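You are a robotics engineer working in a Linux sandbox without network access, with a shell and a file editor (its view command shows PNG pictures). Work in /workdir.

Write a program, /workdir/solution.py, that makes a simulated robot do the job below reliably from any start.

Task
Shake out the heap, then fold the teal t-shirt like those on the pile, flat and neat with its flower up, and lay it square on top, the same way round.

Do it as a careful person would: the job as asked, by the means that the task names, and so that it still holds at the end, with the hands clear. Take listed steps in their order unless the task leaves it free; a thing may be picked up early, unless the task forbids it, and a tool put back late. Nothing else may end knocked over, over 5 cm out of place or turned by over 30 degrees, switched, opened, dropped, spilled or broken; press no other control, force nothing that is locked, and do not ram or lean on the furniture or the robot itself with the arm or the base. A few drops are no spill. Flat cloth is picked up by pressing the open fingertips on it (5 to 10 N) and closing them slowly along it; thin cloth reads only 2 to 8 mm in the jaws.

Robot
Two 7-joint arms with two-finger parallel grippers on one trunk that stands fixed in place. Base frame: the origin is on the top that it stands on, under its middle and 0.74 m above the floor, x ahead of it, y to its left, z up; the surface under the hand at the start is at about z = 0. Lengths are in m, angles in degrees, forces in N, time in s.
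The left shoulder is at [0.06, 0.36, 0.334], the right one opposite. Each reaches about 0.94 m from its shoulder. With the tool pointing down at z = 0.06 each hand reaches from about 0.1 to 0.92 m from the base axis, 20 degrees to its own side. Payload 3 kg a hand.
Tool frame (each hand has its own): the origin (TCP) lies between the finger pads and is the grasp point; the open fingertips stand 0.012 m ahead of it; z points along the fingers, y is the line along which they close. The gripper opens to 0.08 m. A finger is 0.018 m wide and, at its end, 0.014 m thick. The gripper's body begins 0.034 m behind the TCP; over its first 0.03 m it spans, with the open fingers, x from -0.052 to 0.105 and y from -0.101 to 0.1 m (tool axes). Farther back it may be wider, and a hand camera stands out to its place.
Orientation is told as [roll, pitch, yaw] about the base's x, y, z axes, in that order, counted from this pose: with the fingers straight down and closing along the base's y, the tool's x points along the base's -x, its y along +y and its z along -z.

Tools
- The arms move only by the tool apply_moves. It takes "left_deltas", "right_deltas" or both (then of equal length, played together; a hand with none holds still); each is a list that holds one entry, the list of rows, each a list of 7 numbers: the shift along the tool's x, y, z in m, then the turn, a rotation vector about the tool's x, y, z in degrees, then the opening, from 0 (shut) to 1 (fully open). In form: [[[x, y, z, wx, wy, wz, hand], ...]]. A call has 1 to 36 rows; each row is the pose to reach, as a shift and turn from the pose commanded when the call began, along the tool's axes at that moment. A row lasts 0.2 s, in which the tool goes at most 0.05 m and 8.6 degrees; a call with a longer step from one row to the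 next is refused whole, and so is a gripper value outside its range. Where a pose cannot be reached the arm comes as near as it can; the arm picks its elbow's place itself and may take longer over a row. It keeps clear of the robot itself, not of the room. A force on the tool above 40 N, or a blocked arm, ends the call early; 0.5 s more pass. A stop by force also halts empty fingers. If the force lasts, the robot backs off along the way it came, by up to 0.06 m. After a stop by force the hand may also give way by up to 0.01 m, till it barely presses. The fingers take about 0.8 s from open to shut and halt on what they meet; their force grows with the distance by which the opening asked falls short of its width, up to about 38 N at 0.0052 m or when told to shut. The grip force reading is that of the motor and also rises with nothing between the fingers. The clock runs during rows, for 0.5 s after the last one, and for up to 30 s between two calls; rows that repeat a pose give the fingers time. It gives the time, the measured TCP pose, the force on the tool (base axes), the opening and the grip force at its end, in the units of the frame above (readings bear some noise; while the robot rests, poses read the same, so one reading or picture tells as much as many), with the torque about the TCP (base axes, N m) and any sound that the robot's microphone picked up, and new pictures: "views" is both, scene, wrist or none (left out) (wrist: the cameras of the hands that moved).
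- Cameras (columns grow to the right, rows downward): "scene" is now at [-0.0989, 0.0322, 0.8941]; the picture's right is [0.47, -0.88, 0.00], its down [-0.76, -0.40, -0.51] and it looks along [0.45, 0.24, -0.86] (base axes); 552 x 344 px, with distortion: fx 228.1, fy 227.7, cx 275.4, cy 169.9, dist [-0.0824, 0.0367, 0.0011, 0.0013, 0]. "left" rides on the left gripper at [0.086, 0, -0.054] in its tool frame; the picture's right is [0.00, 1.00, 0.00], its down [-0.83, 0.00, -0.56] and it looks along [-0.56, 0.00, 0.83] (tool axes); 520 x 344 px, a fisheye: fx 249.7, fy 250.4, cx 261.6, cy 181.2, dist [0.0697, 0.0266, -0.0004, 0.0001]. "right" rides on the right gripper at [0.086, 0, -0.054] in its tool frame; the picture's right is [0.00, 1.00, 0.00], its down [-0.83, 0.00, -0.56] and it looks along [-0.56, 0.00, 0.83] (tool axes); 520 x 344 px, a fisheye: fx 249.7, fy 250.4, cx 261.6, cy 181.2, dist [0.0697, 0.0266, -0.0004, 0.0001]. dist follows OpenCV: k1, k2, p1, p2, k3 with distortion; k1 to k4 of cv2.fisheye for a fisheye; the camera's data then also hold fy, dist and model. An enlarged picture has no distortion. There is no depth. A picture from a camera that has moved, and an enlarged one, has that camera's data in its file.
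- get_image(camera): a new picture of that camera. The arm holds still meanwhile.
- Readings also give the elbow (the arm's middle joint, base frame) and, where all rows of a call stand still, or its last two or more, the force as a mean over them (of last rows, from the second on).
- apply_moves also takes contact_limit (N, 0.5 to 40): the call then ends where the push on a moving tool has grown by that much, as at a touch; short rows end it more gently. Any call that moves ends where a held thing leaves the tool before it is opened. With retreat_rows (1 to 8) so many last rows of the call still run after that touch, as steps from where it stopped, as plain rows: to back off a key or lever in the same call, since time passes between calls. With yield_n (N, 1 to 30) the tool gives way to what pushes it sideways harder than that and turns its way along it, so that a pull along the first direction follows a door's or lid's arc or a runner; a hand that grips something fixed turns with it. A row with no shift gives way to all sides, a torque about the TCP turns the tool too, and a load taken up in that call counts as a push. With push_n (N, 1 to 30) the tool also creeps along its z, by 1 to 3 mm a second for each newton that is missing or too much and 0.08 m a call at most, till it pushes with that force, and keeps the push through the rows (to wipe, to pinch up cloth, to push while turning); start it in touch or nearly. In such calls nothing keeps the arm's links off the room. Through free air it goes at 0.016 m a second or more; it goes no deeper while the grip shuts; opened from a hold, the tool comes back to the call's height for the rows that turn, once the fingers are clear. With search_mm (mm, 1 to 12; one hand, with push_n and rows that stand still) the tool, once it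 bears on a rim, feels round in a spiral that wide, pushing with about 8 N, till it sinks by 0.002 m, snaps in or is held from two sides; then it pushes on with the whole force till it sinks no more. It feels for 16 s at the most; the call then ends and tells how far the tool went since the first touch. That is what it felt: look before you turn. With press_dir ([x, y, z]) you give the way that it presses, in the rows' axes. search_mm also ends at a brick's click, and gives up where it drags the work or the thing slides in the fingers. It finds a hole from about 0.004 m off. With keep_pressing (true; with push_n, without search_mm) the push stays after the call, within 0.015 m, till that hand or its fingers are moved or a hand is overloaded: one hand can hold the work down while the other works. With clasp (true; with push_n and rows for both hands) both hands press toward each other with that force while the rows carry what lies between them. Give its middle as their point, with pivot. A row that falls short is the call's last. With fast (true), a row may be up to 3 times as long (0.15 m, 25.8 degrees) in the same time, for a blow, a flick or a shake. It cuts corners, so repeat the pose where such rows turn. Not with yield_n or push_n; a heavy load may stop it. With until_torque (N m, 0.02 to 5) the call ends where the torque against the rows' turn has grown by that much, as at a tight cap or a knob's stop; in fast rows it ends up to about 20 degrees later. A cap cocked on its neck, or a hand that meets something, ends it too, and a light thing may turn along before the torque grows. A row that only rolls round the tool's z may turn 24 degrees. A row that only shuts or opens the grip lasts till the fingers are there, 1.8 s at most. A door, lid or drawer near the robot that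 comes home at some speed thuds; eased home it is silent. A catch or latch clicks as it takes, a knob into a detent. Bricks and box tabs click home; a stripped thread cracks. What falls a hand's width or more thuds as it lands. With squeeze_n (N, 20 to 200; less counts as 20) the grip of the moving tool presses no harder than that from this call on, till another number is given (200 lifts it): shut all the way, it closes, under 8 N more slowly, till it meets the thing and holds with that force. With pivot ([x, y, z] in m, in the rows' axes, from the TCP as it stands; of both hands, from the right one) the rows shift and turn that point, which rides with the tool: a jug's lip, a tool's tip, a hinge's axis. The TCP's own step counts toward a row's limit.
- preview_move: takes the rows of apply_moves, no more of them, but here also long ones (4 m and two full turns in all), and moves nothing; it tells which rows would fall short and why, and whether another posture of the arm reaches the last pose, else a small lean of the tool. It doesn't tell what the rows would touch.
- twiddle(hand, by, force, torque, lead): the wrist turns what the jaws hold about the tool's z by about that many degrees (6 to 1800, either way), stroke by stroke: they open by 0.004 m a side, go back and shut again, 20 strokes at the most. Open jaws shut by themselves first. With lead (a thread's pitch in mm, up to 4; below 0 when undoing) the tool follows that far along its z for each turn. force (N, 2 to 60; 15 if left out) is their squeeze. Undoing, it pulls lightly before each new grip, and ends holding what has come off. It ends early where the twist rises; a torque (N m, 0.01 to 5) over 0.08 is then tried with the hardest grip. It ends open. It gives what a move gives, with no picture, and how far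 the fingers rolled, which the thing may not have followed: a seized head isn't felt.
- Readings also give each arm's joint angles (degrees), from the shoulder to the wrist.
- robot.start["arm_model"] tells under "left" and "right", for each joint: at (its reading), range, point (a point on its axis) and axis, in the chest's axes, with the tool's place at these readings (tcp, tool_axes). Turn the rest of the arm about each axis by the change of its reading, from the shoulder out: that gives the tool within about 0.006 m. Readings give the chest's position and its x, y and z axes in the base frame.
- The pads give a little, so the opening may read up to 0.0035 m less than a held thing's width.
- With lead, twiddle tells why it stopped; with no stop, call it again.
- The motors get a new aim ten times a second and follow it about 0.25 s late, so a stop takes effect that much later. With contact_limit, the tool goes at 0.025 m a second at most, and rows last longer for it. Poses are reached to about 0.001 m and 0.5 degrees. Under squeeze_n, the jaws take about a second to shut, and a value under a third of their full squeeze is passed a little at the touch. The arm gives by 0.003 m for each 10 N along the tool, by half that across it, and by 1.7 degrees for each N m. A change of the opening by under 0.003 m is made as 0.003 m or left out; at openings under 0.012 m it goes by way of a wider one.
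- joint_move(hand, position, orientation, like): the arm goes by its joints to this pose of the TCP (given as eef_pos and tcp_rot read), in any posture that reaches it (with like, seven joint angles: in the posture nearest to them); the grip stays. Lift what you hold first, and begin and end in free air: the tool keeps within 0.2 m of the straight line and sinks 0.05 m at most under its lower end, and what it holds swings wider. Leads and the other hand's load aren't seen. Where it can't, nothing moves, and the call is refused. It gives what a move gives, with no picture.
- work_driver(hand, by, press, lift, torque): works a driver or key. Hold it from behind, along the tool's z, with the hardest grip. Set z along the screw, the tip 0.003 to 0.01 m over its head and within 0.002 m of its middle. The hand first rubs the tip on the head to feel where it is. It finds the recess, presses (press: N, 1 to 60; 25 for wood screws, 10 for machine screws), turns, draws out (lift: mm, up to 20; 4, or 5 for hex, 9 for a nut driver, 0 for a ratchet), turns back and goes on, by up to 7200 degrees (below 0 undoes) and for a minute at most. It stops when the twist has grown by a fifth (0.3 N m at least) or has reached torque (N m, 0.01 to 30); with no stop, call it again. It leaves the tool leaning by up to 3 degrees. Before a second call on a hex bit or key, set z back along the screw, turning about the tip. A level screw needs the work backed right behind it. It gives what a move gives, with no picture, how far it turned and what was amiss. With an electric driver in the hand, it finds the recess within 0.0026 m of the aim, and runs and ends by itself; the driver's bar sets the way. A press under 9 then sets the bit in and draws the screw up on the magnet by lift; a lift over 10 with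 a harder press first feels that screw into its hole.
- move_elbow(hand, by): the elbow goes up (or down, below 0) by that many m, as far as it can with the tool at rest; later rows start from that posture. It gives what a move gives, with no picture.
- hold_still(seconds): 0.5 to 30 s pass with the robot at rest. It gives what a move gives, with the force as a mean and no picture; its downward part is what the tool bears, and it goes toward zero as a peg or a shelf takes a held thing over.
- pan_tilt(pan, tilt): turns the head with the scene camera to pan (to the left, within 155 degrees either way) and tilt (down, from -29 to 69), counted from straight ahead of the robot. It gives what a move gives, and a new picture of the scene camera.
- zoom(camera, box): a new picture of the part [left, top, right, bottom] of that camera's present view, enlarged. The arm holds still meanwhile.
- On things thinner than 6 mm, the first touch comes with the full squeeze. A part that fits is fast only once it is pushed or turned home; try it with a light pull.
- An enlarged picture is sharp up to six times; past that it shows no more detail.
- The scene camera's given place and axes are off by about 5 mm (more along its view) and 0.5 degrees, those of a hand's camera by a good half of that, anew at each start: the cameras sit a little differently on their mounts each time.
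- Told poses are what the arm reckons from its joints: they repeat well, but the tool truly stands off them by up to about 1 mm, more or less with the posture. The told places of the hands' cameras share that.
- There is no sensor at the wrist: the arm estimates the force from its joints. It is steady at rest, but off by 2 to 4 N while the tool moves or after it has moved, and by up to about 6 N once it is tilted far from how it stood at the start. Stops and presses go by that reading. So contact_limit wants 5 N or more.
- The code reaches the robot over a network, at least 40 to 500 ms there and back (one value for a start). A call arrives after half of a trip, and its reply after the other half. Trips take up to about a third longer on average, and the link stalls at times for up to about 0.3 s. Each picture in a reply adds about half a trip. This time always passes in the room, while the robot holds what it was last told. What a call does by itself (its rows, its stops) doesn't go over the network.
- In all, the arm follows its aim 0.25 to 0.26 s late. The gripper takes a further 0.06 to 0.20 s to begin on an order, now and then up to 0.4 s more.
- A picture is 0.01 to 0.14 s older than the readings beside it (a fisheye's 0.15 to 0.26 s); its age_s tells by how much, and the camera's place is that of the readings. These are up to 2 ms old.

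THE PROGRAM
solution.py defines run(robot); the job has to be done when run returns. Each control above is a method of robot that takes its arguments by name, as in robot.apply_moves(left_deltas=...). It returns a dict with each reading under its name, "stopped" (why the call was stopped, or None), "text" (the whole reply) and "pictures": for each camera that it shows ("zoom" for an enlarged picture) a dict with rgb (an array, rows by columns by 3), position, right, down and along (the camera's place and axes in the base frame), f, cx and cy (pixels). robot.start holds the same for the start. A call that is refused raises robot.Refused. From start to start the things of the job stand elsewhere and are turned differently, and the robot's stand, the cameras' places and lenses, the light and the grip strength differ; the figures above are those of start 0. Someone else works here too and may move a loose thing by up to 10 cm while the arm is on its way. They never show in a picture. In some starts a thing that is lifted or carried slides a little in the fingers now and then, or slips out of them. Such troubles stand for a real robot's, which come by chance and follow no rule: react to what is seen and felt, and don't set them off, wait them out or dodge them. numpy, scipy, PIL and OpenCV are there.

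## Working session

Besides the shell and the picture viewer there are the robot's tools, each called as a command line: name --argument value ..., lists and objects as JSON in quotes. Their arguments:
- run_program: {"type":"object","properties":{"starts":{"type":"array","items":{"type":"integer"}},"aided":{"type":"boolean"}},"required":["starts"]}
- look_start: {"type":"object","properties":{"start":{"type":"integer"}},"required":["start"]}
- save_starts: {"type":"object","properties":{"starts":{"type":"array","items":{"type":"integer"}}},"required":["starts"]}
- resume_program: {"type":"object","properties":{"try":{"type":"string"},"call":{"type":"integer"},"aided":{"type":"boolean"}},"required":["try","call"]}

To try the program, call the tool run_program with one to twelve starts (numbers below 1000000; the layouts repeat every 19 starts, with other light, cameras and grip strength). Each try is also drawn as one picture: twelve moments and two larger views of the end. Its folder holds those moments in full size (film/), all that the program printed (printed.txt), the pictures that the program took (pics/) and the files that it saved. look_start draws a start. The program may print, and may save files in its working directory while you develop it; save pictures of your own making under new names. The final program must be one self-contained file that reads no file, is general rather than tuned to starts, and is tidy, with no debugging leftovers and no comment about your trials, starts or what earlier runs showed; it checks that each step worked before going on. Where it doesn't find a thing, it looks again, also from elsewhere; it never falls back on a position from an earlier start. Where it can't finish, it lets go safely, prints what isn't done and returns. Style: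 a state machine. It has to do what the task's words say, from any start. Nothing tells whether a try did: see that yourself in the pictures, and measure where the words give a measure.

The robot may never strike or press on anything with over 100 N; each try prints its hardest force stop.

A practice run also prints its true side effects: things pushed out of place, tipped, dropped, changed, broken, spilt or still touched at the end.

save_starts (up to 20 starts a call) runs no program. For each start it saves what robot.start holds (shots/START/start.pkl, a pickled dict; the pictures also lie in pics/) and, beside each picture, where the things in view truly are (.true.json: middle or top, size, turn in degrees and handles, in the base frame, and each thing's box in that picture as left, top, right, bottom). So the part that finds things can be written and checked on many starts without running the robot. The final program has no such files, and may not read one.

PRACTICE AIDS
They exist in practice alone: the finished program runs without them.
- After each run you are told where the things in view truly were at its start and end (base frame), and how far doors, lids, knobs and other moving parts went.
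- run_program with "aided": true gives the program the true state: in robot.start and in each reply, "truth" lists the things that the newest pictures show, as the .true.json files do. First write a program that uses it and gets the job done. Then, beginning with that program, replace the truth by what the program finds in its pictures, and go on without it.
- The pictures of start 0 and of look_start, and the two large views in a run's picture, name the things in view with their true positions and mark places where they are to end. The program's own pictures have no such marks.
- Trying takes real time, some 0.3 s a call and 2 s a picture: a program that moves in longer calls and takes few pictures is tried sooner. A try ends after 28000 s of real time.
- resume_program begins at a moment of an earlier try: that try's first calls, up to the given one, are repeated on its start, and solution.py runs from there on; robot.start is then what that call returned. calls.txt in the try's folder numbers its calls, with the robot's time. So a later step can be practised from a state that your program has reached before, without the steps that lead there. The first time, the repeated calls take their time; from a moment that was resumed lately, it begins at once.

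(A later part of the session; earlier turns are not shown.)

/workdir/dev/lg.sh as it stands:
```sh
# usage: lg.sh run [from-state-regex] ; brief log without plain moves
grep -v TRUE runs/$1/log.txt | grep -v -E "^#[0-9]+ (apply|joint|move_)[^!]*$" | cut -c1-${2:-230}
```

```bash
cd /workdir; cat dev/hook2.py | tail -40; cat dev/mock.py; cat dev/all.sh; sh dev/lg.sh 028_start7 200
```

```text
def log(*a):
    _b.print(*[_r(x) for x in a], file=_LOG, flush=True)
def print(*a):
    _b.print(*a); log('PRINT', *a)
def _traced(self, tool, **o):
    r = _call(self, tool, **o)
    _N[0] += 1
    if 'left_eef_pos' in r and tool not in ('get_image', 'pan_tilt'):
        f = lambda v: ' '.join('%.3f' % x for x in v)
        g = lambda v: ' '.join('%.0f' % x for x in v)
        notes = [l[:420] for l in r['text'].split('\n') if any(w in l for w in ('leant', 'stopped', 'short', 'sound', 'thud', 'could not', 'near as', 'reach', 'slower', 'longer'))]
        n = len((o.get('left_deltas') or o.get('right_deltas') or [[]])[0])
        log('#%d %s n=%d t=%.1f w=%.0f' % (_N[0], tool[:5], n, r['t'], _time.time() - _T0),
              *['| %s %s F %s w %.4f q %s' % (h[0], f(r[h + '_eef_pos']), ' '.join('%.1f' % x for x in r[h + '_contact_force']), r[h + '_gripper_width'], g(r[h + '_joint angles'])) for h in HANDS if h + '_deltas' in o or o.get('hand') == h], *(['!!'] + notes if notes else []))
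    t = [t for t in r.get('truth') or [] if t['name'] == 'teal t-shirt']
    if t and r.get('pictures'):
        log('#%d TRUE' % _N[0], _json.dumps({k: v for k, v in t[0].items() if k not in ('name', 'box', 'boxes', 'centre')}, separators=(',', ':')))
    return r
Rig.call = _traced
def _state(name):
    f = getattr(Job, name)
    def g(self):
        log('STATE', name, 'after call', _N[0], 'wall %.0f' % (_time.time() - _T0))
        return f(self)
    g.__name__ = name
    setattr(Job, name, g)
for _n in _STATES: _state(_n)
def _logged(name, show=lambda a, r: r):
    f = globals()[name]
    def g(*a, **k):
        r = f(*a, **k); log('  ', name, show(a, r)); return r
    globals()[name] = g
_logged('table_edges'); _logged('lowest_tip')
_logged('as_folded', lambda a, r: (r, a[0].flower(), a[0].flower_area * 1e4, a[0].area))
_logged('flower_shows'); _logged('open_hem', lambda a, r: (r, r and a[0].seam(r)))
_ab = as_body
def as_body(patch, toward, reach):
    r = _ab(patch, toward, reach)
    if reach > 0.17: log('   as_body', r, 'flower', patch.flower_area * 1e4, 'area', patch.area)
    return r
"""Offline dry run: kinematic robot, painted pictures, scripted cloth."""
import sys,pickle,json,time
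exec(open('src/p1.py').read()+open('src/p2.py').read()+open('src/p3.py').read())
PILES={0:(.163,.562,-17),1:None}
def dens(P,n=12):
    P=np.array(P,float); return np.vstack([np.linspace(a,b,n,endpoint=False) for a,b in zip(P,np.roll(P,-1,0))])
def shirt_poly(tuck):
    t=[(0.27,0.18),(0.36,0.18)] if tuck else [(0.27,0.205),(0.33,0.24)]
    h=[(0,0.157),(0.26,0.157)]+t+[(0.39,0.135),(0.44,0.055),(0.425,0)]
    return h+[(u,-v) for u,v in h[-2::-1]]
class Refused(Exception): pass
class Mock:
    Refused=Refused
    def __init__(s,n,case):
        s.start=pickle.load(open(f'shots/{n}/start.pkl','rb')); s.case=case
        s.arms={h:Arm(s.start,h) for h in HANDS}; s.q={h:np.array([s.start[h+'_joint angles']]) for h in HANDS}
        s.w={h:0.08 for h in HANDS}; s.t=0; s.head=s.start['head pan, tilt']
        T=json.load(open(f'shots/{n}/pics/000_scene.true.json'))['things']; c=np.array(T[0]['centre'][:2])
        s.far=0.645 if c[0]<0.15 else 0.745; s.left=0.545 if c[1]<0 else 0.845
        import glob
        p=[t for m in (n,n+19) for f in glob.glob(f'shots/{m}/pics/*.true.json') for t in json.load(open(f))['things'] if 'yaw' in t]
        if p: p=max(p,key=lambda t:t['centre'][2]); pc,pa=np.array(p['centre'][:2]),p['yaw']+90
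        else:
            b=[as_folded(x) for x in patches(s.start['pictures']['scene'],0.04,Room(s.far,s.left).bounds())]; b=[x for x in b if x][0]; pc,pa=b.point(b.length/2),angle_of(b.along)
        s.pile=Frame(pc-0.106*heading(pa),heading(pa),0.212,0.178)
        s.cloth=[c+0.085*heading(a) for a in range(0,360,30)]; s.cmd={h:s.fk(h) for h in HANDS}
        s.flower=None; s.worst={}; s.state=''; s.room=Room(s.far,s.left,s.pile,0.042); s.calls=0
    def fk(s,h):
        a=s.arms[h]; T,S=a.links(s.q[h]); return T[0,7]@a.tcp+S[0,7],T[0,7]@a.tool
    def reply(s,cams=()):
        s.calls+=1
        r={'t':s.t,'stopped':None,'text':'','pictures':{c:s.paint(c) for c in cams}}
        for h in HANDS:
            p,R=s.fk(h); r[h+'_eef_pos']=p; r[h+'_tcp_rot']=Rotation.from_matrix(R@TOOL_DOWN).as_euler('xyz',degrees=True)
            r[h+'_gripper_width']=s.w[h]; r[h+'_joint angles']=s.q[h][0]
        return r
    def paint(s,cam):
        if cam in HANDS:
            pic=dict(s.start['pictures'][cam]); p,R=s.fk(cam)
            pic.update(position=p+R@HAND_CAMERA,right=R[:,1],down=R@[-.829,0,-.559],along=R@[-.559,0,.829])
        else:
            pic=dict(s.start['pictures']['scene']); pan,tilt=s.head; R=turn(UP,pan)@turn(ACROSS,tilt)
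            pic.update(right=-R[:,1],down=-R[:,2],along=R[:,0])
        H,W=pic['rgb'].shape[:2]; im=np.full((H,W,3),(120,115,110),np.uint8)
        d=rays(pic,np.mgrid[:W,:H].reshape(2,-1).T); g=pic['position']-d*(pic['position'][2]/np.minimum(d[:,2:],-1e-6))
        im[((g[:,0]<s.far)&(g[:,0]>-.1)&(g[:,1]<s.left)&(g[:,1]>s.left-1.24)).reshape(W,H).T]=(160,125,85)
        def poly(P,z,c):
            P=np.insert(dens(P),2,z,axis=1)
            if ((P-pic['position'])@pic['along']).min()>0.03: cv2.fillPoly(im,[np.rint(project(pic,P)*8).astype(np.int32)],c,shift=3)
        def flower(c,z):
            for k in range(5): poly([c+0.025*heading(72*k)+0.011*heading(a) for a in range(0,360,30)],z,(230,230,220))
        if cam in HANDS or s.left<0.6:
            poly(s.pile.corners(),0.042,(40,130,140)); flower(s.pile.point(0.075),0.042)
        if s.cloth is not None: poly(s.cloth,0.006,(40,130,140))
        if s.flower is not None: flower(s.flower,0.01)
        pic['rgb']=im; return pic
    def note(s):
        b={h:s.arms[h].balls(s.q[h])[0] for h in HANDS}
        v=dict(arms=gap(b['left'],RADIUS,b['right'],RADIUS),wall=min(s.room.to_walls(x) for x in b.values()),gnd=min(s.room.to_ground(x) for x in b.values()),q6=min(q[0,5] for q in s.q.values()),own=min(gap(x[WRIST],RADIUS[WRIST],x[TRUNK],RADIUS[TRUNK]) for x in b.values()))
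        w=s.worst.setdefault(s.state,{})
        for k in v: w[k]=min(w.get(k,9),v[k])
    def apply_moves(s,views=None,fast=False,push_n=None,**k):
        hs=[h for h in HANDS if h+'_deltas' in k]; n=len(k[hs[0]+'_deltas'][0]); assert n<=36
        base=dict(s.cmd)
        for i in range(n):
            for h in hs:
                row=k[h+'_deltas'][0][i]; assert 0<=row[6]<=1
                p=base[h][0]+base[h][1]@row[:3]; R=base[h][1]@Rotation.from_rotvec(row[3:6],degrees=True).as_matrix()
                f=3 if fast else 1
                if np.linalg.norm(p-s.cmd[h][0])>0.05*f or np.degrees(Rotation.from_matrix(R.T@s.cmd[h][1]).magnitude())>8.6*f: raise Refused('step')
                s.cmd[h]=p,R
                s.q[h],m=s.arms[h].solve(s.q[h],(p-(0.008*UP if push_n else 0))[None],R[None],8); s.w[h]=max(0.003,row[6]*JAW)
                w=s.worst.setdefault(s.state,{}); w['miss']=min(w.get('miss',0),-m[0])
            s.note(); s.t+=0.2
        if push_n:
            for h in hs: s.cmd[h]=s.fk(h)
        s.t+=0.7
        if views and s.state=='fold_half': s.cloth=[p-[0.11,0] for p in s.cloth]
        return s.reply(hs if views else ())
    def get_image(s,camera): return s.reply([camera])
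    def pan_tilt(s,pan,tilt): s.head=pan,tilt; return s.reply(['scene'])
    def zoom(s,camera,box): return {'pictures':{'zoom':s.paint('scene')}}
    def move_elbow(s,hand,by):
        s.q[hand]=s.arms[hand].upright(*s.fk(hand))[None]; s.t+=2; print('   elbow',hand,s.state); return s.reply()
    def joint_move(s,hand,position,orientation,like):
        s.swings=getattr(s,'swings',0)+1
        for q in np.linspace(s.q[hand][0],like,20): s.q[hand]=q[None]; s.note()
        s.cmd[hand]=s.fk(hand); s.t+=2; return s.reply()
_choose=Rig.choose
DEBUG=[False]
def why(rig,offers):
    res=rig.rehearse({h:[w for _,w in o] for h,o in offers.items()})
    for h in offers:
        balls,room,strain=res[h]; print('   why unreachable',int(np.isinf(strain).sum())); room=np.where(np.isinf(strain),-9+room,room)
        i=int(np.argmax(room)); b=balls[i]
        terms=dict(wall=rig.room.to_walls(b)-.015,own=gap(b[:,WRIST],RADIUS[WRIST],b[:,TRUNK],RADIUS[TRUNK])-.02,mast=gap(b[:,WRIST],RADIUS[WRIST],MAST[:,:3],MAST[:,3])-.01,gnd=3*rig.room.to_ground(b))
        w=offers[h][i][1]
        print('   why',h,'ok',int((room>=0).sum()),'/',len(room),'best',round(room[i],3),'cost',offers[h][i][0],{k:(round(float(v.min()),3),int(v.argmin())) for k,v in terms.items()},'of',len(b),np.round(w[1 if len(w)>1 else 0][0],3))
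    g=[(gap(res['left'][0][i],RADIUS,res['right'][0][j],RADIUS),i,j) for i in (np.where((res['left'][1]>=0)&np.isfinite(res['left'][2]))[0] if 'left' in offers else [0])[:120] for j in (np.where((res['right'][1]>=0)&np.isfinite(res['right'][2]))[0] if 'right' in offers else [0])[:120]]
    if g: x=max(g,key=lambda x:x[0].min()); k=int(x[0].argmin()); a,b=res['left'][0][x[1],k],res['right'][0][x[2],k]; d=cdist(a,b)-RADIUS[:,None]-RADIUS; print('   why arms',np.round(x[0],3).tolist(),np.unravel_index(d.argmin(),d.shape),a[-6].round(2),b[-6].round(2))
def choose(self,offers,*a):
    r=_choose(self,offers,*a)
    if r is None and DEBUG[0] and not a: why(self,offers)
    return r
Rig.choose=choose
_safe=Rig.safe
def safe(self,ways):
    r=_safe(self,ways)
    if not r and DEBUG[0]: why(self,{h:[(0,w)] for h,w in ways.items()}); print({h:self.joints(h).round() for h in HANDS},{h:yaw_of(self.axes(h)) for h in HANDS})
    return r
Rig.safe=safe
def dry(n,case,verbose=False):
    DEBUG[0]=verbose; m=Mock(n,case); job=Job(m); G=globals(); job.check_stack=lambda:None
    G['hanging_outline']=lambda pic,grip: np.rint(project(pic,np.array([grip,grip-(0.47 if job.passes else 0.3)*UP,grip-0.1*ACROSS]))).astype(int)
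    G['lowest_tip']=lambda sc,a,b,grip: grip+[-0.03,0.03*(-1)**n,-(0.43 if job.passes else 0.24)]
    orig=job.let_go
    m.hem=np.array([-1.,0]); Patch.seam=lambda p,f: 0.05*(f.along@m.hem>0.9); G['flower_shows']=lambda p,g: False
    def let_go(hands,*a,**k):
        L,R=[job.rig.place(h)[:2] for h in HANDS]; st=m.state; c=(L+R)/2; m.flower=None
        if st=='spread_by_corners':
            j=1 if n%2 else -1; m.cloth=[c+[x,j*y] for x,y in ((-.01,.26),(.05,.2),(.18,.05),(.25,-.07),(.27,-.14),(.15,-.15),(.03,-.2),(-.01,-.26))]
        elif st=='spread_by_sleeves':
            m.cloth=[c+p for p in ((-.01,.235),(.05,.2),(.06,.157),(.33,.157),(.33,-.157),(.06,-.157),(.05,-.2),(-.01,-.235))]
            if case in 'F': m.flower=c+[0.06,0]
            m.hem=np.array([-1.,0])
            if case in 'STUV' and not hasattr(m,'did'):
                m.did=1
                m.hem=heading((90,-90,70,-110)['STUV'.index(case)]+10*(n%3-1)); f=Frame(c+[0.18,0]-0.2*m.hem,m.hem); m.cloth=[f.point(*p) for p in shirt_poly(1)]
                if n%2: m.flower=f.point(0.28)
        elif st in ('lay_face_down','turn_round'):
            d=np.array([-1.,0] if st=='lay_face_down' else [0,-1.]); m.hem=d; m.f=Frame(c-0.02*d,d); m.P=np.array(shirt_poly(n%2)); m.cloth=[m.f.point(*p) for p in m.P]
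            if case=='R' and not hasattr(m,'did'): m.did=1; m.f=Frame(c-0.025*d,d); m.cloth=[m.f.point(min(p[0],0.37),p[1]*0.94) for p in m.P]
            if st=='turn_round': m.flower=m.f.point(0.29)
        elif st=='fold_side':
            sd=job.sides_left[0]; m.P[:,1]=sd*np.minimum(sd*m.P[:,1],job.crease(m.P[:,0])); m.cloth=[m.f.point(*p) for p in m.P]
        elif st=='fold_half':
            m.cloth=[c+p for p in ((-.19,.09),(.02,.092),(.03,.05),(.03,-.05),(.02,-.092),(-.19,-.09))]; m.flower=c+[-0.12,0]
        elif st=='tow': m.cloth=None
        if verbose: print('   release',st,[(h,np.round(job.rig.place(h),3).tolist(),round(yaw_of(job.rig.axes(h))),round(math.degrees(math.acos(min(1,-job.rig.axes(h)[2,2]))))) for h in hands])
        orig(hands,*a,**k)
    job.let_go=let_go
    state=job.survey; out=[]
    while state:
        m.state=state.__name__; t=time.time(); t0=m.t
        try: state=state()
        except Trouble as e:
            import traceback
            print(n,case,'TROUBLE in',m.state,e,[f.name+':%d'%f.lineno for f in traceback.extract_tb(e.__traceback__)][1:]); return job,m
        if verbose: print(m.state,'cpu %.1f sim %.0f'%(time.time()-t,m.t-t0),{k:round(float(v),3) for k,v in m.worst.get(m.state,{}).items()})
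    print(n,case,'turned'*('turn_round' in m.worst),job.spreads,getattr(m,'swings',0),'ok t=%.0f calls=%d middle=%.2f top=%.3f'%(m.t,m.calls,job.middle,job.room.pile_top),{k:(round(float(min(w[k] for w in m.worst.values())),3),min(m.worst,key=lambda s:m.worst[s][k])) for k in ('arms','wall','q6','gnd','own')})
    return job,m
if __name__=='__main__':
    ns=[int(a) for a in sys.argv[2:]]
    for n in ns:
        for case in sys.argv[1].replace('v',''): dry(n,case,'v' in sys.argv[1])
c=${1:-F}
(OMP_NUM_THREADS=1 python3 dev/mock.py $c 0 1 2 3 4 5 6 7 8 9 > /tmp/a.txt 2>&1 &  OMP_NUM_THREADS=1 python3 dev/mock.py $c 10 11 12 13 14 15 16 17 18 > /tmp/b.txt 2>&1; wait); cat /tmp/a.txt /tmp/b.txt | cut -c1-260
STATE survey after call 0 wall 0
   table_edges [0.75, 0.55]
   table_edges [0.75, 0.55]
   as_folded ['Frame([0.104, 0.115] 18deg 0.215x0.176)', [0.172, 0.142], 39.826, 0.035]
   as_folded [None, None, 0.549, 0.027]
   as_folded ['Frame([0.102, 0.112] 19deg 0.214x0.177)', [0.172, 0.141], 39.268, 0.035]
   as_folded [None, None, 0.354, 0.026]
   as_folded [None, None, 0.0, 0.002]
   as_folded ['Frame([0.104, 0.115] 18deg 0.215x0.176)', [0.172, 0.142], 39.826, 0.035]
   as_folded ['Frame([0.102, 0.112] 19deg 0.214x0.177)', [0.172, 0.141], 39.268, 0.035]
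   as_folded [None, None, 0.549, 0.027]
   as_folded [None, None, 0.354, 0.026]
   as_folded [None, None, 0.0, 0.002]
   as_folded ['Frame([0.109, 0.116] 19deg 0.220x0.181)', [0.171, 0.14], 43.193, 0.037]
   as_folded ['Frame([0.109, 0.116] 19deg 0.220x0.181)', [0.171, 0.14], 43.193, 0.037]
   as_folded ['Frame([0.102, 0.121] 18deg 0.226x0.182)', [0.164, 0.142], 42.969, 0.037]
   as_folded ['Frame([0.102, 0.121] 18deg 0.226x0.182)', [0.164, 0.142], 42.969, 0.037]
   as_folded ['Frame([0.111, 0.117] 19deg 0.215x0.177)', [0.172, 0.14], 41.288, 0.035]
   as_folded ['Frame([0.111, 0.117] 19deg 0.215x0.177)', [0.172, 0.14], 41.288, 0.035]
STATE grab after call 14 wall 32
STATE hang after call 24 wall 95
STATE take_lowest after call 27 wall 238
   lowest_tip [0.421, -0.244, 0.453]
STATE pass_over after call 33 wall 419
STATE take_lowest after call 36 wall 498
   lowest_tip [0.511, -0.12, 0.346]
STATE spread_by_corners after call 42 wall 554
   let_go {'left': [[0.29, -0.017, 0.029], 77.606, [-0.288, -0.288, -0.914]], 'right': [[0.29, -0.501, 0.032], -75.971, [-0.398, 0.299, -0.868]]}
STATE examine after call 50 wall 621
   open_hem [None, None]
STATE spread_by_sleeves after call 56 wall 636
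   pinch {'left': [[0.549, -0.145, 0.012], 0.0, [0.0, 0.0, -1.0]], 'right': [[0.298, -0.491, 0.015], 0.0, [-0.5, 0.0, -0.866]]}
   let_go {'left': [[0.26, -0.017, 0.025], 24.42, [-0.208, 0.0, -0.978]], 'right': [[0.26, -0.427, 0.028], -3.19, [-0.654, 0.155, -0.741]]}
STATE examine after call 64 wall 1060
   open_hem ['Frame([0.543, -0.233] 178deg 0.311x0.316)', 0.0820000022649765]
STATE spread_by_hem after call 67 wall 1069
   pinch {'left': [[0.53, -0.103, 0.012], -2.631, [0.0, 0.0, -1.0]], 'right': [[0.518, -0.364, 0.012], -2.631, [0.0, 0.0, -1.0]]}
   flower_shows True
STATE turn_round after call 74 wall 1310
   let_go {'left': [[0.299, -0.032, 0.027], 66.926, [-0.0, -0.407, -0.914]], 'right': [[0.561, -0.032, 0.025], 89.142, [0.07, 0.406, -0.911]]}
STATE spread_by_hem after call 87 wall 1547
   pinch {'left': [[0.567, -0.019, 0.014], -88.03, [0.012, -0.342, -0.94]], 'right': [[0.321, -0.028, 0.015], -53.03, [-0.301, 0.399, -0.866]]}
   flower_shows False
STATE lay_face_down after call 94 wall 1884
   let_go {'left': [[0.665, -0.059, 0.027], -1.616, [0.317, -0.169, -0.933]], 'right': [[0.665, -0.305, 0.034], 29.459, [0.55, -0.139, -0.824]]}
STATE check_flat after call 101 wall 2090
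   as_body Frame([0.701, -0.19] -176deg 0.405x0.287) flower 0.0 area 0.118
STATE spread_by_hem after call 104 wall 2099
STATE spread_by_sleeves after call 104 wall 2100
PRINT spread_by_sleeves: there is no room to pinch the sleeves
STATE recover after call 104 wall 2100
   as_folded ['Frame([0.111, 0.118] 18deg 0.215x0.177)', [0.172, 0.141], 41.25, 0.035]
   as_folded ['Frame([0.111, 0.118] 18deg 0.215x0.177)', [0.172, 0.141], 41.25, 0.035]
STATE grab after call 108 wall 2112
   pinch {'right': [[0.459, -0.208, 0.012], 0.0, [0.0, 0.0, -1.0]]}
STATE hang after call 117 wall 2268
STATE take_lowest after call 120 wall 2402
   lowest_tip [0.467, -0.088, 0.392]
STATE pass_over after call 126 wall 2542
STATE take_lowest after call 129 wall 2681
   lowest_tip [0.47, -0.233, 0.355]
STATE spread_by_corners after call 135 wall 2810
   let_go {'left': [[0.29, -0.016, 0.029], 77.606, [-0.288, -0.288, -0.914]], 'right': [[0.29, -0.49, 0.032], -75.632, [-0.418, 0.298, -0.858]]}
STATE examine after call 141 wall 3029
   open_hem [None, None]
STATE spread_by_sleeves after call 147 wall 3042
   pinch {'left': [[0.493, -0.193, 0.012], 0.0, [0.0, 0.0, -1.0]], 'right': [[0.29, -0.476, 0.015], 0.0, [-0.5, 0.0, -0.866]]}
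   let_go {'left': [[0.26, -0.016, 0.025], 24.322, [-0.208, 0.0, -0.978]], 'right': [[0.26, -0.414, 0.03], -5.71, [-0.618, 0.266, -0.74]]}
STATE examine after call 155 wall 3190
   open_hem ['Frame([0.518, -0.242] 175deg 0.305x0.313)', 0.09300000220537186]
STATE spread_by_hem after call 158 wall 3197
   pinch {'left': [[0.519, -0.11, 0.012], -8.569, [0.0, 0.0, -1.0]], 'right': [[0.48, -0.37, 0.013], -8.569, [-0.172, 0.026, -0.985]]}
   flower_shows False
STATE lay_face_down after call 165 wall 3334
   let_go {'left': [[0.665, -0.049, 0.025], -0.214, [0.445, -0.016, -0.896]], 'right': [[0.665, -0.312, 0.033], 5.533, [0.41, 0.394, -0.823]]}
STATE check_flat after call 170 wall 3401
   as_body Frame([0.693, -0.174] -176deg 0.436x0.314) flower 0.0 area 0.138
STATE fold_side after call 173 wall 3408
   pinch {'left': [[0.384, -0.401, 0.014], -18.052, [0.325, -0.106, -0.94]], 'right': [[0.672, -0.322, 0.014], 5.948, [0.34, 0.035, -0.94]]}
   let_go {'left': [[0.364, -0.208, 0.025], -18.052, [0.325, -0.106, -0.94]], 'right': [[0.661, -0.217, 0.025], 5.948, [0.34, 0.035, -0.94]]}
STATE fold_side after call 184 wall 3506
   pinch {'left': [[0.642, -0.032, 0.013], 5.948, [0.173, 0.018, -0.985]], 'right': [[0.343, -0.006, 0.013], 161.948, [0.165, -0.054, -0.985]]}
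   let_go {'left': [[0.653, -0.138, 0.025], 5.948, [0.173, 0.018, -0.985]], 'right': [[0.365, -0.217, 0.025], 161.948, [0.165, -0.054, -0.985]]}
#191 joint n=0 t=432.9 w=3580 | l 0.645 -0.121 0.139 F 0.4 -1.7 2.1 w 0.0282 q 40 47 1 78 -11 49 52 !! stopped (left hand): the force on the tool passed its limit at 40 N (the readings are from after 
STATE fold_half after call 196 wall 3592
   pinch {'left': [[0.302, -0.149, 0.016], -99.052, [0.086, -0.014, -0.996]], 'right': [[0.307, -0.299, 0.019], -54.052, [-0.232, 0.449, -0.863]]}
   let_go {'left': [[0.521, -0.126, 0.04], -99.589, [0.341, -0.014, -0.94]], 'right': [[0.536, -0.275, 0.04], -52.291, [-0.001, 0.449, -0.893]]}
STATE check_packet after call 204 wall 3735
   as_folded ['Frame([0.375, -0.188] -0deg 0.214x0.180)', [0.434, -0.186], 40.31, 0.034]
   as_folded ['Frame([0.11, 0.118] 18deg 0.214x0.178)', [0.172, 0.14], 41.011, 0.035]
   as_folded ['Frame([0.11, 0.118] 18deg 0.214x0.178)', [0.172, 0.14], 41.011, 0.035]
STATE tow after call 210 wall 3750
   pinch {'left': [[0.393, -0.138, 0.02], -90.295, [0.123, 0.499, -0.858]]}
   let_go {'left': [[0.094, 0.175, 0.089], -74.56, [-0.085, 0.743, -0.664]]}
STATE check_stack after call 217 wall 3874
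PRINT check_stack: the packet did not keep its shape
DEV STOP
PRINT The shirt lies folded on the pile.
```

```bash
cd /workdir; for s in 0 2 7 10 14 15; do echo == $s; sh dev/lg.sh 028_start$s 130 | grep -E "STATE (exam|spread|turn|lay|check_flat)|open_hem|flower_shows|as_body|PRINT"; done; cat dev/tc.py; ls runs/028_start7/pics | grep png | tr '\n' ' '; grep TRUE runs/028_start2/log.txt | tail -3
```

```text
== 0
STATE spread_by_corners after call 43 wall 356
STATE examine after call 49 wall 438
   open_hem [None, None]
STATE spread_by_sleeves after call 52 wall 446
STATE examine after call 60 wall 588
   open_hem [None, None]
STATE spread_by_sleeves after call 63 wall 594
STATE examine after call 71 wall 914
   open_hem [None, None]
STATE spread_by_sleeves after call 74 wall 927
STATE examine after call 83 wall 1392
   open_hem ['Frame([0.531, -0.017] -176deg 0.318x0.306)', 0.1080000028014183]
STATE spread_by_hem after call 86 wall 1400
   flower_shows True
STATE turn_round after call 93 wall 1750
STATE spread_by_hem after call 106 wall 1999
   flower_shows False
STATE lay_face_down after call 113 wall 2374
STATE check_flat after call 119 wall 2531
   as_body Frame([0.699, -0.0] -178deg 0.376x0.293) flower 0.0 area 0.105
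STATE spread_by_hem after call 122 wall 2540
   flower_shows False
STATE lay_face_down after call 129 wall 2833
STATE check_flat after call 136 wall 2993
   as_body Frame([0.7, 0.004] -176deg 0.372x0.298) flower 0.0 area 0.106
STATE spread_by_hem after call 139 wall 3000
STATE spread_by_sleeves after call 139 wall 3000
PRINT spread_by_sleeves: there is no room to pinch the sleeves
PRINT The shirt lies folded on the pile.
== 2
STATE spread_by_corners after call 38 wall 371
STATE examine after call 44 wall 470
   open_hem [None, None]
STATE spread_by_sleeves after call 47 wall 478
STATE examine after call 55 wall 595
   open_hem ['Frame([0.531, 0.02] -176deg 0.325x0.317)', 0.05400000140070915]
STATE spread_by_hem after call 58 wall 602
   flower_shows False
STATE lay_face_down after call 65 wall 796
STATE check_flat after call 70 wall 1039
   as_body Frame([0.69, 0.006] -180deg 0.422x0.314) flower 0.0 area 0.131
PRINT check_stack: the packet did not keep its shape
PRINT The shirt lies folded on the pile.
== 7
STATE spread_by_corners after call 42 wall 554
STATE examine after call 50 wall 621
   open_hem [None, None]
STATE spread_by_sleeves after call 56 wall 636
STATE examine after call 64 wall 1060
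   open_hem ['Frame([0.543, -0.233] 178deg 0.311x0.316)', 0.0820000022649765]
STATE spread_by_hem after call 67 wall 1069
   flower_shows True
STATE turn_round after call 74 wall 1310
STATE spread_by_hem after call 87 wall 1547
   flower_shows False
STATE lay_face_down after call 94 wall 1884
STATE check_flat after call 101 wall 2090
   as_body Frame([0.701, -0.19] -176deg 0.405x0.287) flower 0.0 area 0.118
STATE spread_by_hem after call 104 wall 2099
STATE spread_by_sleeves after call 104 wall 2100
PRINT spread_by_sleeves: there is no room to pinch the sleeves
STATE spread_by_corners after call 135 wall 2810
STATE examine after call 141 wall 3029
   open_hem [None, None]
STATE spread_by_sleeves after call 147 wall 3042
STATE examine after call 155 wall 3190
   open_hem ['Frame([0.518, -0.242] 175deg 0.305x0.313)', 0.09300000220537186]
STATE spread_by_hem after call 158 wall 3197
   flower_shows False
STATE lay_face_down after call 165 wall 3334
STATE check_flat after call 170 wall 3401
   as_body Frame([0.693, -0.174] -176deg 0.436x0.314) flower 0.0 area 0.138
PRINT check_stack: the packet did not keep its shape
PRINT The shirt lies folded on the pile.
== 10
STATE spread_by_corners after call 43 wall 497
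STATE examine after call 49 wall 577
   open_hem [None, None]
STATE spread_by_sleeves after call 55 wall 595
STATE examine after call 65 wall 920
   open_hem ['Frame([0.526, -0.247] 180deg 0.305x0.311)', 0.04399999976158142]
STATE spread_by_hem after call 68 wall 934
   flower_shows True
STATE turn_round after call 75 wall 1227
STATE spread_by_hem after call 88 wall 1494
   flower_shows False
STATE lay_face_down after call 95 wall 1775
STATE check_flat after call 102 wall 1992
   as_body Frame([0.71, -0.183] -175deg 0.392x0.291) flower 0.0 area 0.115
STATE spread_by_hem after call 105 wall 2003
STATE spread_by_sleeves after call 105 wall 2003
PRINT spread_by_sleeves: there is no room to pinch the sleeves
PRINT The shirt lies folded on the pile.
== 14
STATE spread_by_corners after call 40 wall 384
STATE examine after call 46 wall 481
   open_hem [None, None]
STATE spread_by_sleeves after call 52 wall 500
STATE examine after call 60 wall 632
   open_hem ['Frame([0.529, -0.224] 177deg 0.308x0.312)', 0.10100000351667404]
STATE spread_by_hem after call 64 wall 640
   flower_shows True
STATE turn_round after call 71 wall 911
PRINT turn_round: a hand did not get to its place
STATE spread_by_corners after call 103 wall 1817
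STATE examine after call 111 wall 2077
   open_hem [None, None]
STATE spread_by_sleeves after call 117 wall 2095
STATE examine after call 125 wall 2540
   open_hem ['Frame([0.533, -0.202] -179deg 0.315x0.312)', 0.11800000071525574]
STATE spread_by_hem after call 128 wall 2547
   flower_shows True
STATE turn_round after call 135 wall 2759
PRINT turn_round: a hand did not get to its place
PRINT The shirt lies folded on the pile.
== 15
STATE spread_by_corners after call 54 wall 431
STATE examine after call 61 wall 550
   open_hem [None, None]
STATE spread_by_sleeves after call 64 wall 557
STATE examine after call 74 wall 896
   open_hem ['Frame([0.281, -0.192] 72deg 0.399x0.284)', 0.02199999988079071]
STATE spread_by_hem after call 77 wall 906
   flower_shows False
STATE lay_face_down after call 84 wall 1357
PRINT lay_face_down: there is no room to lay the shirt out
STATE spread_by_corners after call 104 wall 2036
STATE examine after call 110 wall 2285
   open_hem [None, None]
STATE spread_by_sleeves after call 113 wall 2296
STATE examine after call 122 wall 2658
   open_hem ['Frame([0.476, 0.049] -178deg 0.304x0.307)', 0.08100000023841858]
STATE spread_by_hem after call 125 wall 2669
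   flower_shows False
STATE lay_face_down after call 132 wall 2852
STATE check_flat after call 137 wall 2995
   as_body Frame([0.595, 0.004] -179deg 0.426x0.312) flower 0.0 area 0.134
PRINT tow: a hand did not get to its place
PRINT The shirt lies folded on the pile.
# top views centred on given points: tc.py file:x,y,z ...
import sys; sys.path.insert(0,'dev')
from cam import *
ims=[]
for a in sys.argv[1:]:
    f,c=a.split(':'); c=[float(v) for v in c.split(',')]; x,y,z=c[:3]; r=c[3] if len(c)>3 else 0.165
    im=topview(load(f),x-r,x+r,y-r,y+r,r/275,z,True)[:550,:550,::-1].astype(np.float32)
    im=np.clip(255*(im/np.percentile(im,99))**0.9,0,255).astype(np.uint8).copy(); im=cv2.resize(im,(550,550))
    cv2.putText(im,f.replace('runs/','').replace('pics/',''),(3,im.shape[0]-6),0,.45,(0,255,255),1); ims.append(im)
n=min(3,len(ims))
while len(ims)%n: ims.append(ims[0]*0)
cv2.imwrite('pics/m.png',np.vstack([np.hstack(ims[i:i+n]) for i in range(0,len(ims),n)]))
000_left.png 000_right.png 000_scene.png 005_scene.png 006_scene.png 008_right.png 012_left.png 016_right.png 021_scene.png 023_left.png 027_left.png 034_scene.png 035_zoom.png 036_right.png 037_right.png 038_zoom.png 046_zoom.png 047_left.png 049_left.png 050_zoom.png 066_right.png 070_right.png 085_right.png 093_scene.png 094_zoom.png 108_right.png 117_scene.png 118_zoom.png 128_right.png 133_right.png 135_scene.png 137_right.png 140_right.png 147_scene.png 148_zoom.png 149_left.png 150_left.png 151_zoom.png 158_zoom.png 159_right.png 160_right.png 161_zoom.png 173_right.png 176_right.png 188_right.png 197_scene.png 198_zoom.png 205_right.png 217_right.png 231_right.png 236_left.png 236_right.png 243_right.png 246_right.png 257_right.png 259_scene.png #108 TRUE {"corners":[[0.385,0.095,0.016],[0.392,-0.092,0.014],[0.581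,-0.09,0.006],[0.59,0.096,0.005]],"top_z":0.04,"own_corners":[[0.591,0.044,0.017],[0.576,-0.027,0.01],[0.503,-0.075,0.015],[0.456,0.048,0.014]],"lies_open":0.27,"neck":[0.583,0.008,0.009]}
#118 TRUE {"corners":[[0.091,0.605,0.057],[0.129,0.427,0.046],[0.326,0.46,0.053],[0.293,0.641,0.042]],"top_z":0.081,"own_corners":[[0.299,0.592,0.058],[0.305,0.519,0.051],[0.238,0.455,0.056],[0.159,0.571,0.055]],"lies_open":0.28,"neck":[0.285,0.555,0.05]}
#120 TRUE {"corners":[[0.091,0.605,0.057],[0.129,0.427,0.046],[0.326,0.46,0.053],[0.293,0.641,0.042]],"top_z":0.081,"own_corners":[[0.299,0.592,0.058],[0.305,0.519,0.051],[0.238,0.455,0.056],[0.159,0.571,0.055]],"lies_open":0.28,"neck":[0.285,0.555,0.05]}
```

```bash
cd /workdir; for s in 0 2 7 10 14 15; do echo == $s; grep -n -E "get_image" runs/028_start$s/calls.txt | cut -c1-70 | head -30 | tr '\n' ';' | sed 's/  */ /g'; echo; ls runs/028_start$s/pics | grep -E "(left|right).png" | tr '\n' ' '; echo; done
```

```text
== 0
7:7 10.4 s get_image;10:10 14.3 s get_image;13:13 18.4 s get_image;16:16 22.5 s get_image;20:20 28.4 s get_image;23:23 33.6 s get_image;51:51 85.5 s get_image;62:62 115.1 s get_image;73:73 147.1 s get_image;85:85 177.4 s get_image;105:105 225.3 s get_image;121:121 265.2 s get_image;138:138 306.7 s get_image;140:140 310.0 s get_image;
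000_left.png 000_right.png 008_left.png 012_left.png 015_left.png 019_left.png 023_right.png 027_right.png 036_left.png 037_left.png 047_right.png 048_right.png 063_right.png 078_right.png 092_right.png 107_right.png 130_right.png 149_right.png 168_right.png 
== 2
5:5 7.3 s get_image;8:8 11.6 s get_image;11:11 15.6 s get_image;15:15 21.8 s get_image;18:18 27.9 s get_image;46:46 81.0 s get_image;57:57 107.1 s get_image;72:72 146.5 s get_image;84:84 171.7 s get_image;94:94 194.3 s get_image;105:105 220.3 s get_image;108:108 224.6 s get_image;118:118 249.4 s get_image;120:120 251.3 s get_image;
000_left.png 000_right.png 005_left.png 009_left.png 012_left.png 017_right.png 021_right.png 030_left.png 031_left.png 041_right.png 043_right.png 057_left.png 072_left.png 091_left.png 106_left.png 118_left.png 124_left.png 124_right.png 131_right.png 134_left.png 146_left.png 
== 7
7:7 13.4 s get_image;10:10 18.3 s get_image;13:13 23.2 s get_image;19:19 32.8 s get_image;22:22 38.7 s get_image;52:52 97.2 s get_image;55:55 104.1 s get_image;66:66 135.4 s get_image;86:86 179.4 s get_image;103:103 225.5 s get_image;107:107 233.7 s get_image;111:111 240.6 s get_image;114:114 246.9 s get_image;143:143 318.6 s get_image;146:146 323.9 s get_image;157:157 350.0 s get_image;172:172 388.6 s get_image;183:183 413.9 s get_image;195:195 440.3 s get_image;206:206 465.4 s get_image;209:209 472.1 s get_image;219:219 497.8 s get_image;221:221 501.5 s get_image;
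000_left.png 000_right.png 008_right.png 012_left.png 016_right.png 023_left.png 027_left.png 036_right.png 037_right.png 047_left.png 049_left.png 066_right.png 070_right.png 085_right.png 108_right.png 128_right.png 133_right.png 137_right.png 140_right.png 149_left.png 150_left.png 159_right.png 160_right.png 173_right.png 176_right.png 188_right.png 205_right.png 217_right.png 231_right.png 236_left.png 236_right.png 243_right.png 246_right.png 257_right.png 
== 10
6:6 14.5 s get_image;9:9 20.9 s get_image;12:12 26.7 s get_image;15:15 32.9 s get_image;20:20 44.0 s get_image;23:23 51.5 s get_image;51:51 121.4 s get_image;54:54 129.6 s get_image;67:67 170.3 s get_image;84:84 219.6 s get_image;87:87 226.5 s get_image;104:104 274.7 s get_image;106:106 279.9 s get_image;
000_left.png 000_right.png 007_right.png 011_left.png 015_left.png 019_right.png 025_left.png 029_left.png 038_right.png 039_right.png 050_left.png 052_left.png 067_right.png 071_right.png 088_right.png 109_right.png 113_right.png 132_right.png 
== 14
6:6 10.2 s get_image;9:9 14.7 s get_image;12:12 19.4 s get_image;17:17 27.1 s get_image;20:20 34.1 s get_image;48:48 83.9 s get_image;51:51 90.4 s get_image;62:62 121.0 s get_image;113:113 215.4 s get_image;116:116 220.5 s get_image;127:127 254.3 s get_image;142:142 280.6 s get_image;
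000_left.png 000_right.png 006_right.png 010_left.png 014_right.png 019_left.png 023_left.png 032_right.png 033_right.png 043_left.png 045_left.png 059_right.png 063_right.png 078_right.png 104_right.png 105_right.png 111_right.png 112_right.png 121_left.png 122_left.png 137_right.png 141_right.png 154_right.png 
== 15
6:6 11.4 s get_image;9:9 17.5 s get_image;12:12 22.0 s get_image;15:15 26.6 s get_image;18:18 31.1 s get_image;21:21 35.6 s get_image;24:24 40.9 s get_image;27:27 47.3 s get_image;31:31 54.0 s get_image;34:34 60.1 s get_image;63:63 115.4 s get_image;76:76 154.3 s get_image;112:112 239.9 s get_image;124:124 273.5 s get_image;139:139 309.4 s get_image;149:149 334.3 s get_image;159:159 358.9 s get_image;170:170 386.4 s get_image;173:173 392.1 s get_image;179:179 401.1 s get_image;
000_left.png 000_right.png 007_left.png 011_left.png 015_left.png 019_left.png 022_left.png 026_left.png 030_left.png 034_left.png 038_right.png 042_right.png 051_left.png 052_left.png 062_right.png 064_right.png 079_left.png 096_left.png 114_right.png 115_right.png 124_left.png 125_left.png 138_left.png 152_left.png 169_left.png 180_right.png 191_right.png 197_left.png 197_right.png 204_right.png 207_left.png 
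```

```bash
cd /workdir; P=runs/028_start; python3 dev/tc.py ${P}0/pics/107_right.png:0.38,0,0.006,0.27 ${P}7/pics/085_right.png:0.38,-0.22,0.006,0.27 ${P}10/pics/088_right.png:0.38,-0.22,0.006,0.27 ${P}14/pics/078_right.png:0.38,-0.22,0.006,0.27 ${P}2/pics/072_left.png:0.38,0,0.006,0.27 ${P}7/pics/188_right.png:0.38,-0.22,0.006,0.27; cp pics/m.png pics/m1.png;  python3 dev/tc.py ${P}0/pics/130_right.png:0.42,0,0.006,0.27 ${P}0/pics/149_right.png:0.48,0,0.006,0.27 ${P}7/pics/108_right.png:0.42,-0.22,0.006,0.27 ${P}7/pics/128_right.png:0.48,-0.2,0.006,0.27  ${P}10/pics/132_right.png:0.48,-0.2,0.006,0.27 ${P}2/pics/091_left.png:0.48,0,0.006,0.27
```

```text
(no output)
```

View /workdir/pics/m1.png

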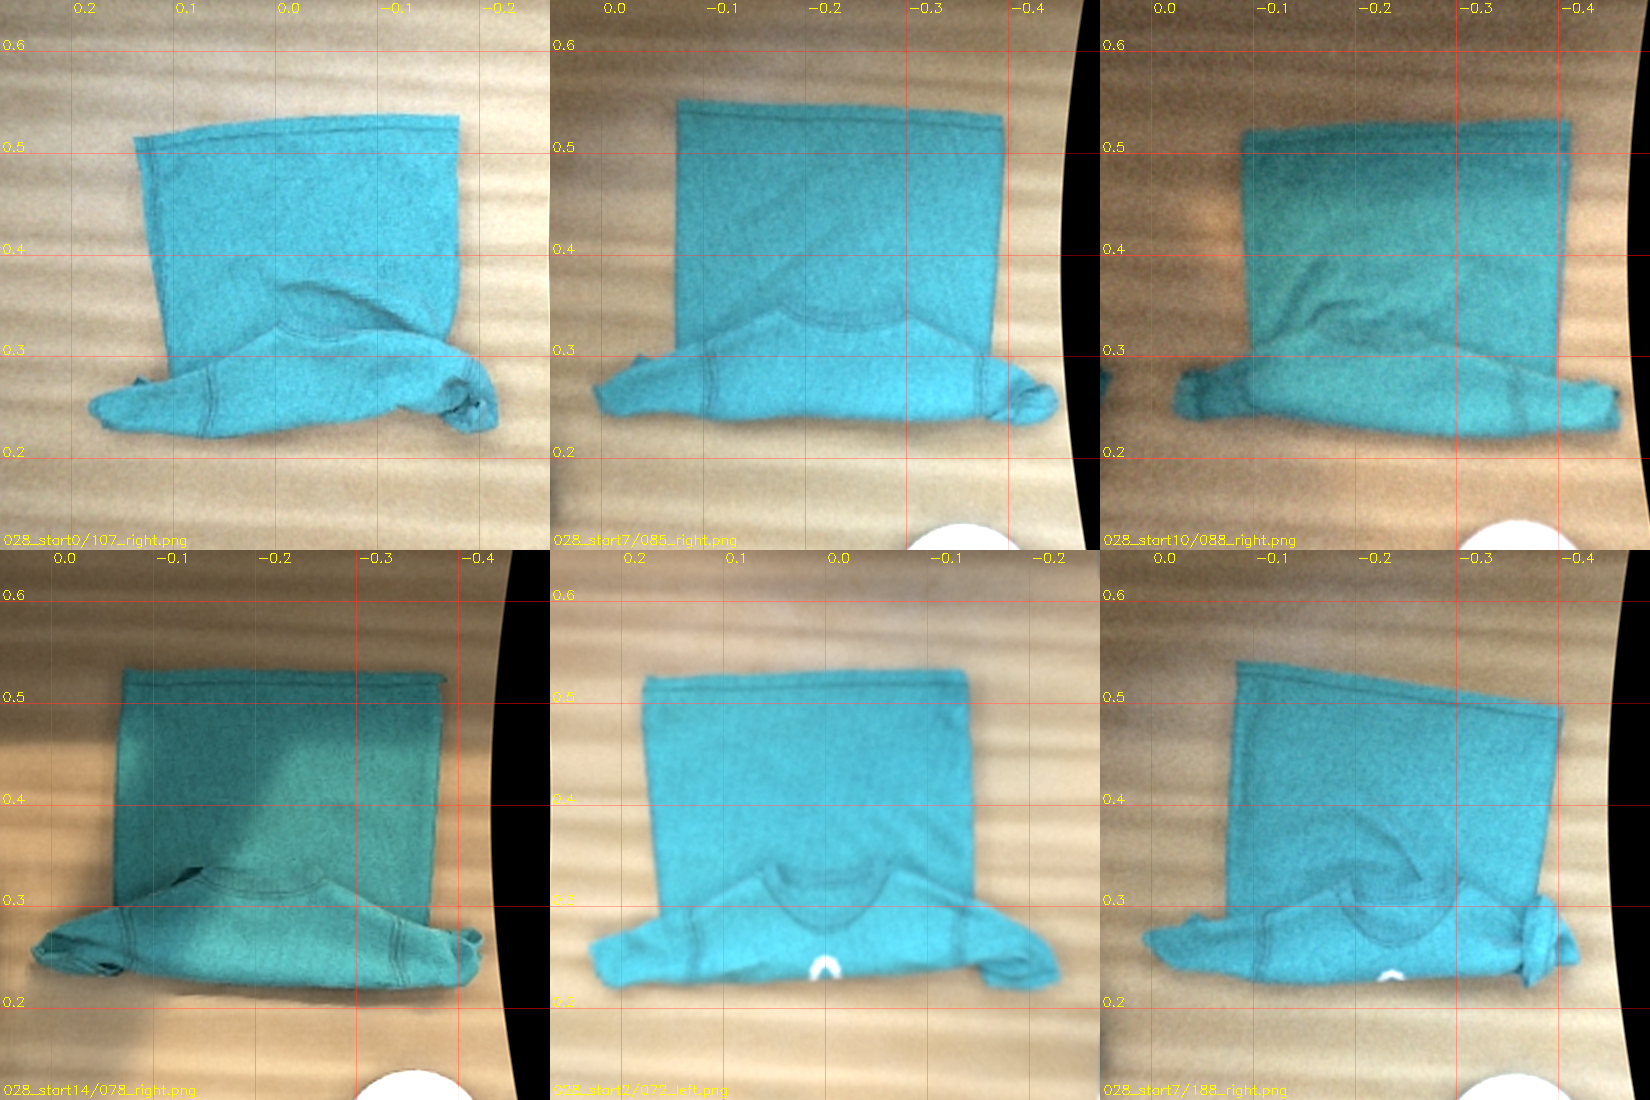

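View /workdir/pics/m.png

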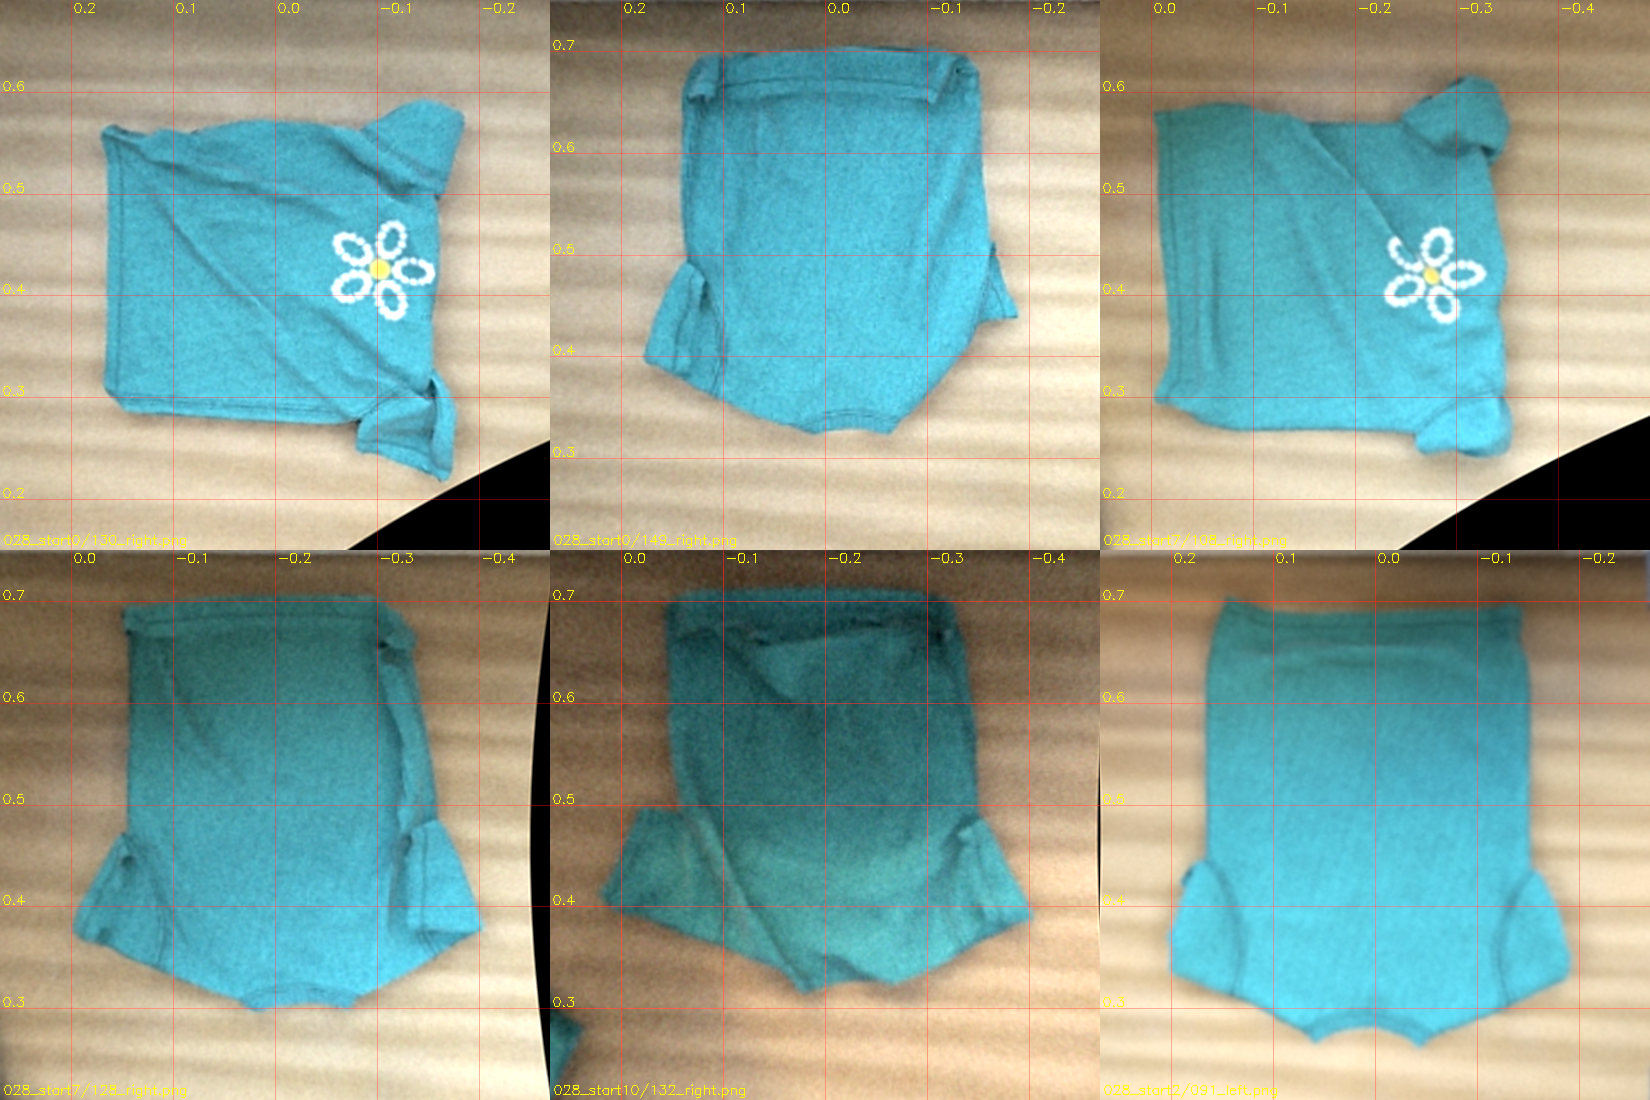

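```bash
cd /workdir; P=runs/028_start; python3 dev/tc.py ${P}2/pics/134_left.png:0.21,0.53,0.036,0.15 ${P}2/pics/131_right.png:0.485,0,0.018,0.15 ${P}2/pics/146_left.png:0.21,0.53,0.056,0.15 ${P}7/pics/246_right.png:0.21,0.15,0.036,0.15 ${P}7/pics/243_right.png:0.485,-0.19,0.018,0.15 ${P}7/pics/257_right.png:0.21,0.15,0.056,0.15; cat dev/k8.py | head -60
```

```text
import sys
sys.argv=sys.argv[:1]+sys.argv[1:]
src=open('dev/mock.py').read().split("if __name__")[0]; exec(src)
def test(n):
    m=Mock(n,'F'); job=Job(m); rig=job.rig; r=job.room
    r.far,r.left,r.pile,r.pile_top=m.far,m.left,m.pile,0.042
    job.middle=min(0.0,r.pile.corners()[:,1].min()-0.215); job.park()
    pile=r.pile; out=[]
    for name,pts in (('fold',{'left':(0.015,0.065),'right':(0.015,-0.065)}),):
      for d in (0,0.04,0.08,0.12,0.16,0.2):
        offers={h:[] for h in HANDS}
        for h in HANDS:
            end=pile.point(pts[h][0]+d,pts[h][1]); mid=pile.point(pts[h][0]+d+0.12,pts[h][1]-0.03)
            for skew,flip,size,way in itertools.product((0,30,-30),(90,-90),(0,20,35,50),range(0,360,45)):
                if size==0 and way: continue
                ax=leaning(wrap(angle_of(pile.along)+flip+skew),size*heading(way))
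                via=np.array([0.45,(end[1]+job.middle)/2+0.08*SIDE[h],0.28])
                offers[h].append((0.3*abs(skew)+0.5*size,[(via,blend(down(),ax,0.7)),(at(mid,0.22),ax),(at(end,0.075),ax),job.backed_off(at(end,0.075),ax)]))
        w=rig.choose(offers)
        if w:
            out.append((name,d,[(round(yaw_of(w[h][2][1])),np.round(w[h][2][1][:,2],2).tolist()) for h in HANDS])); break
    print(n,m.far,np.round(pile.middle(),2),round(angle_of(pile.along)),out,flush=True)
for n in map(int,sys.argv[1:]): test(n)
```

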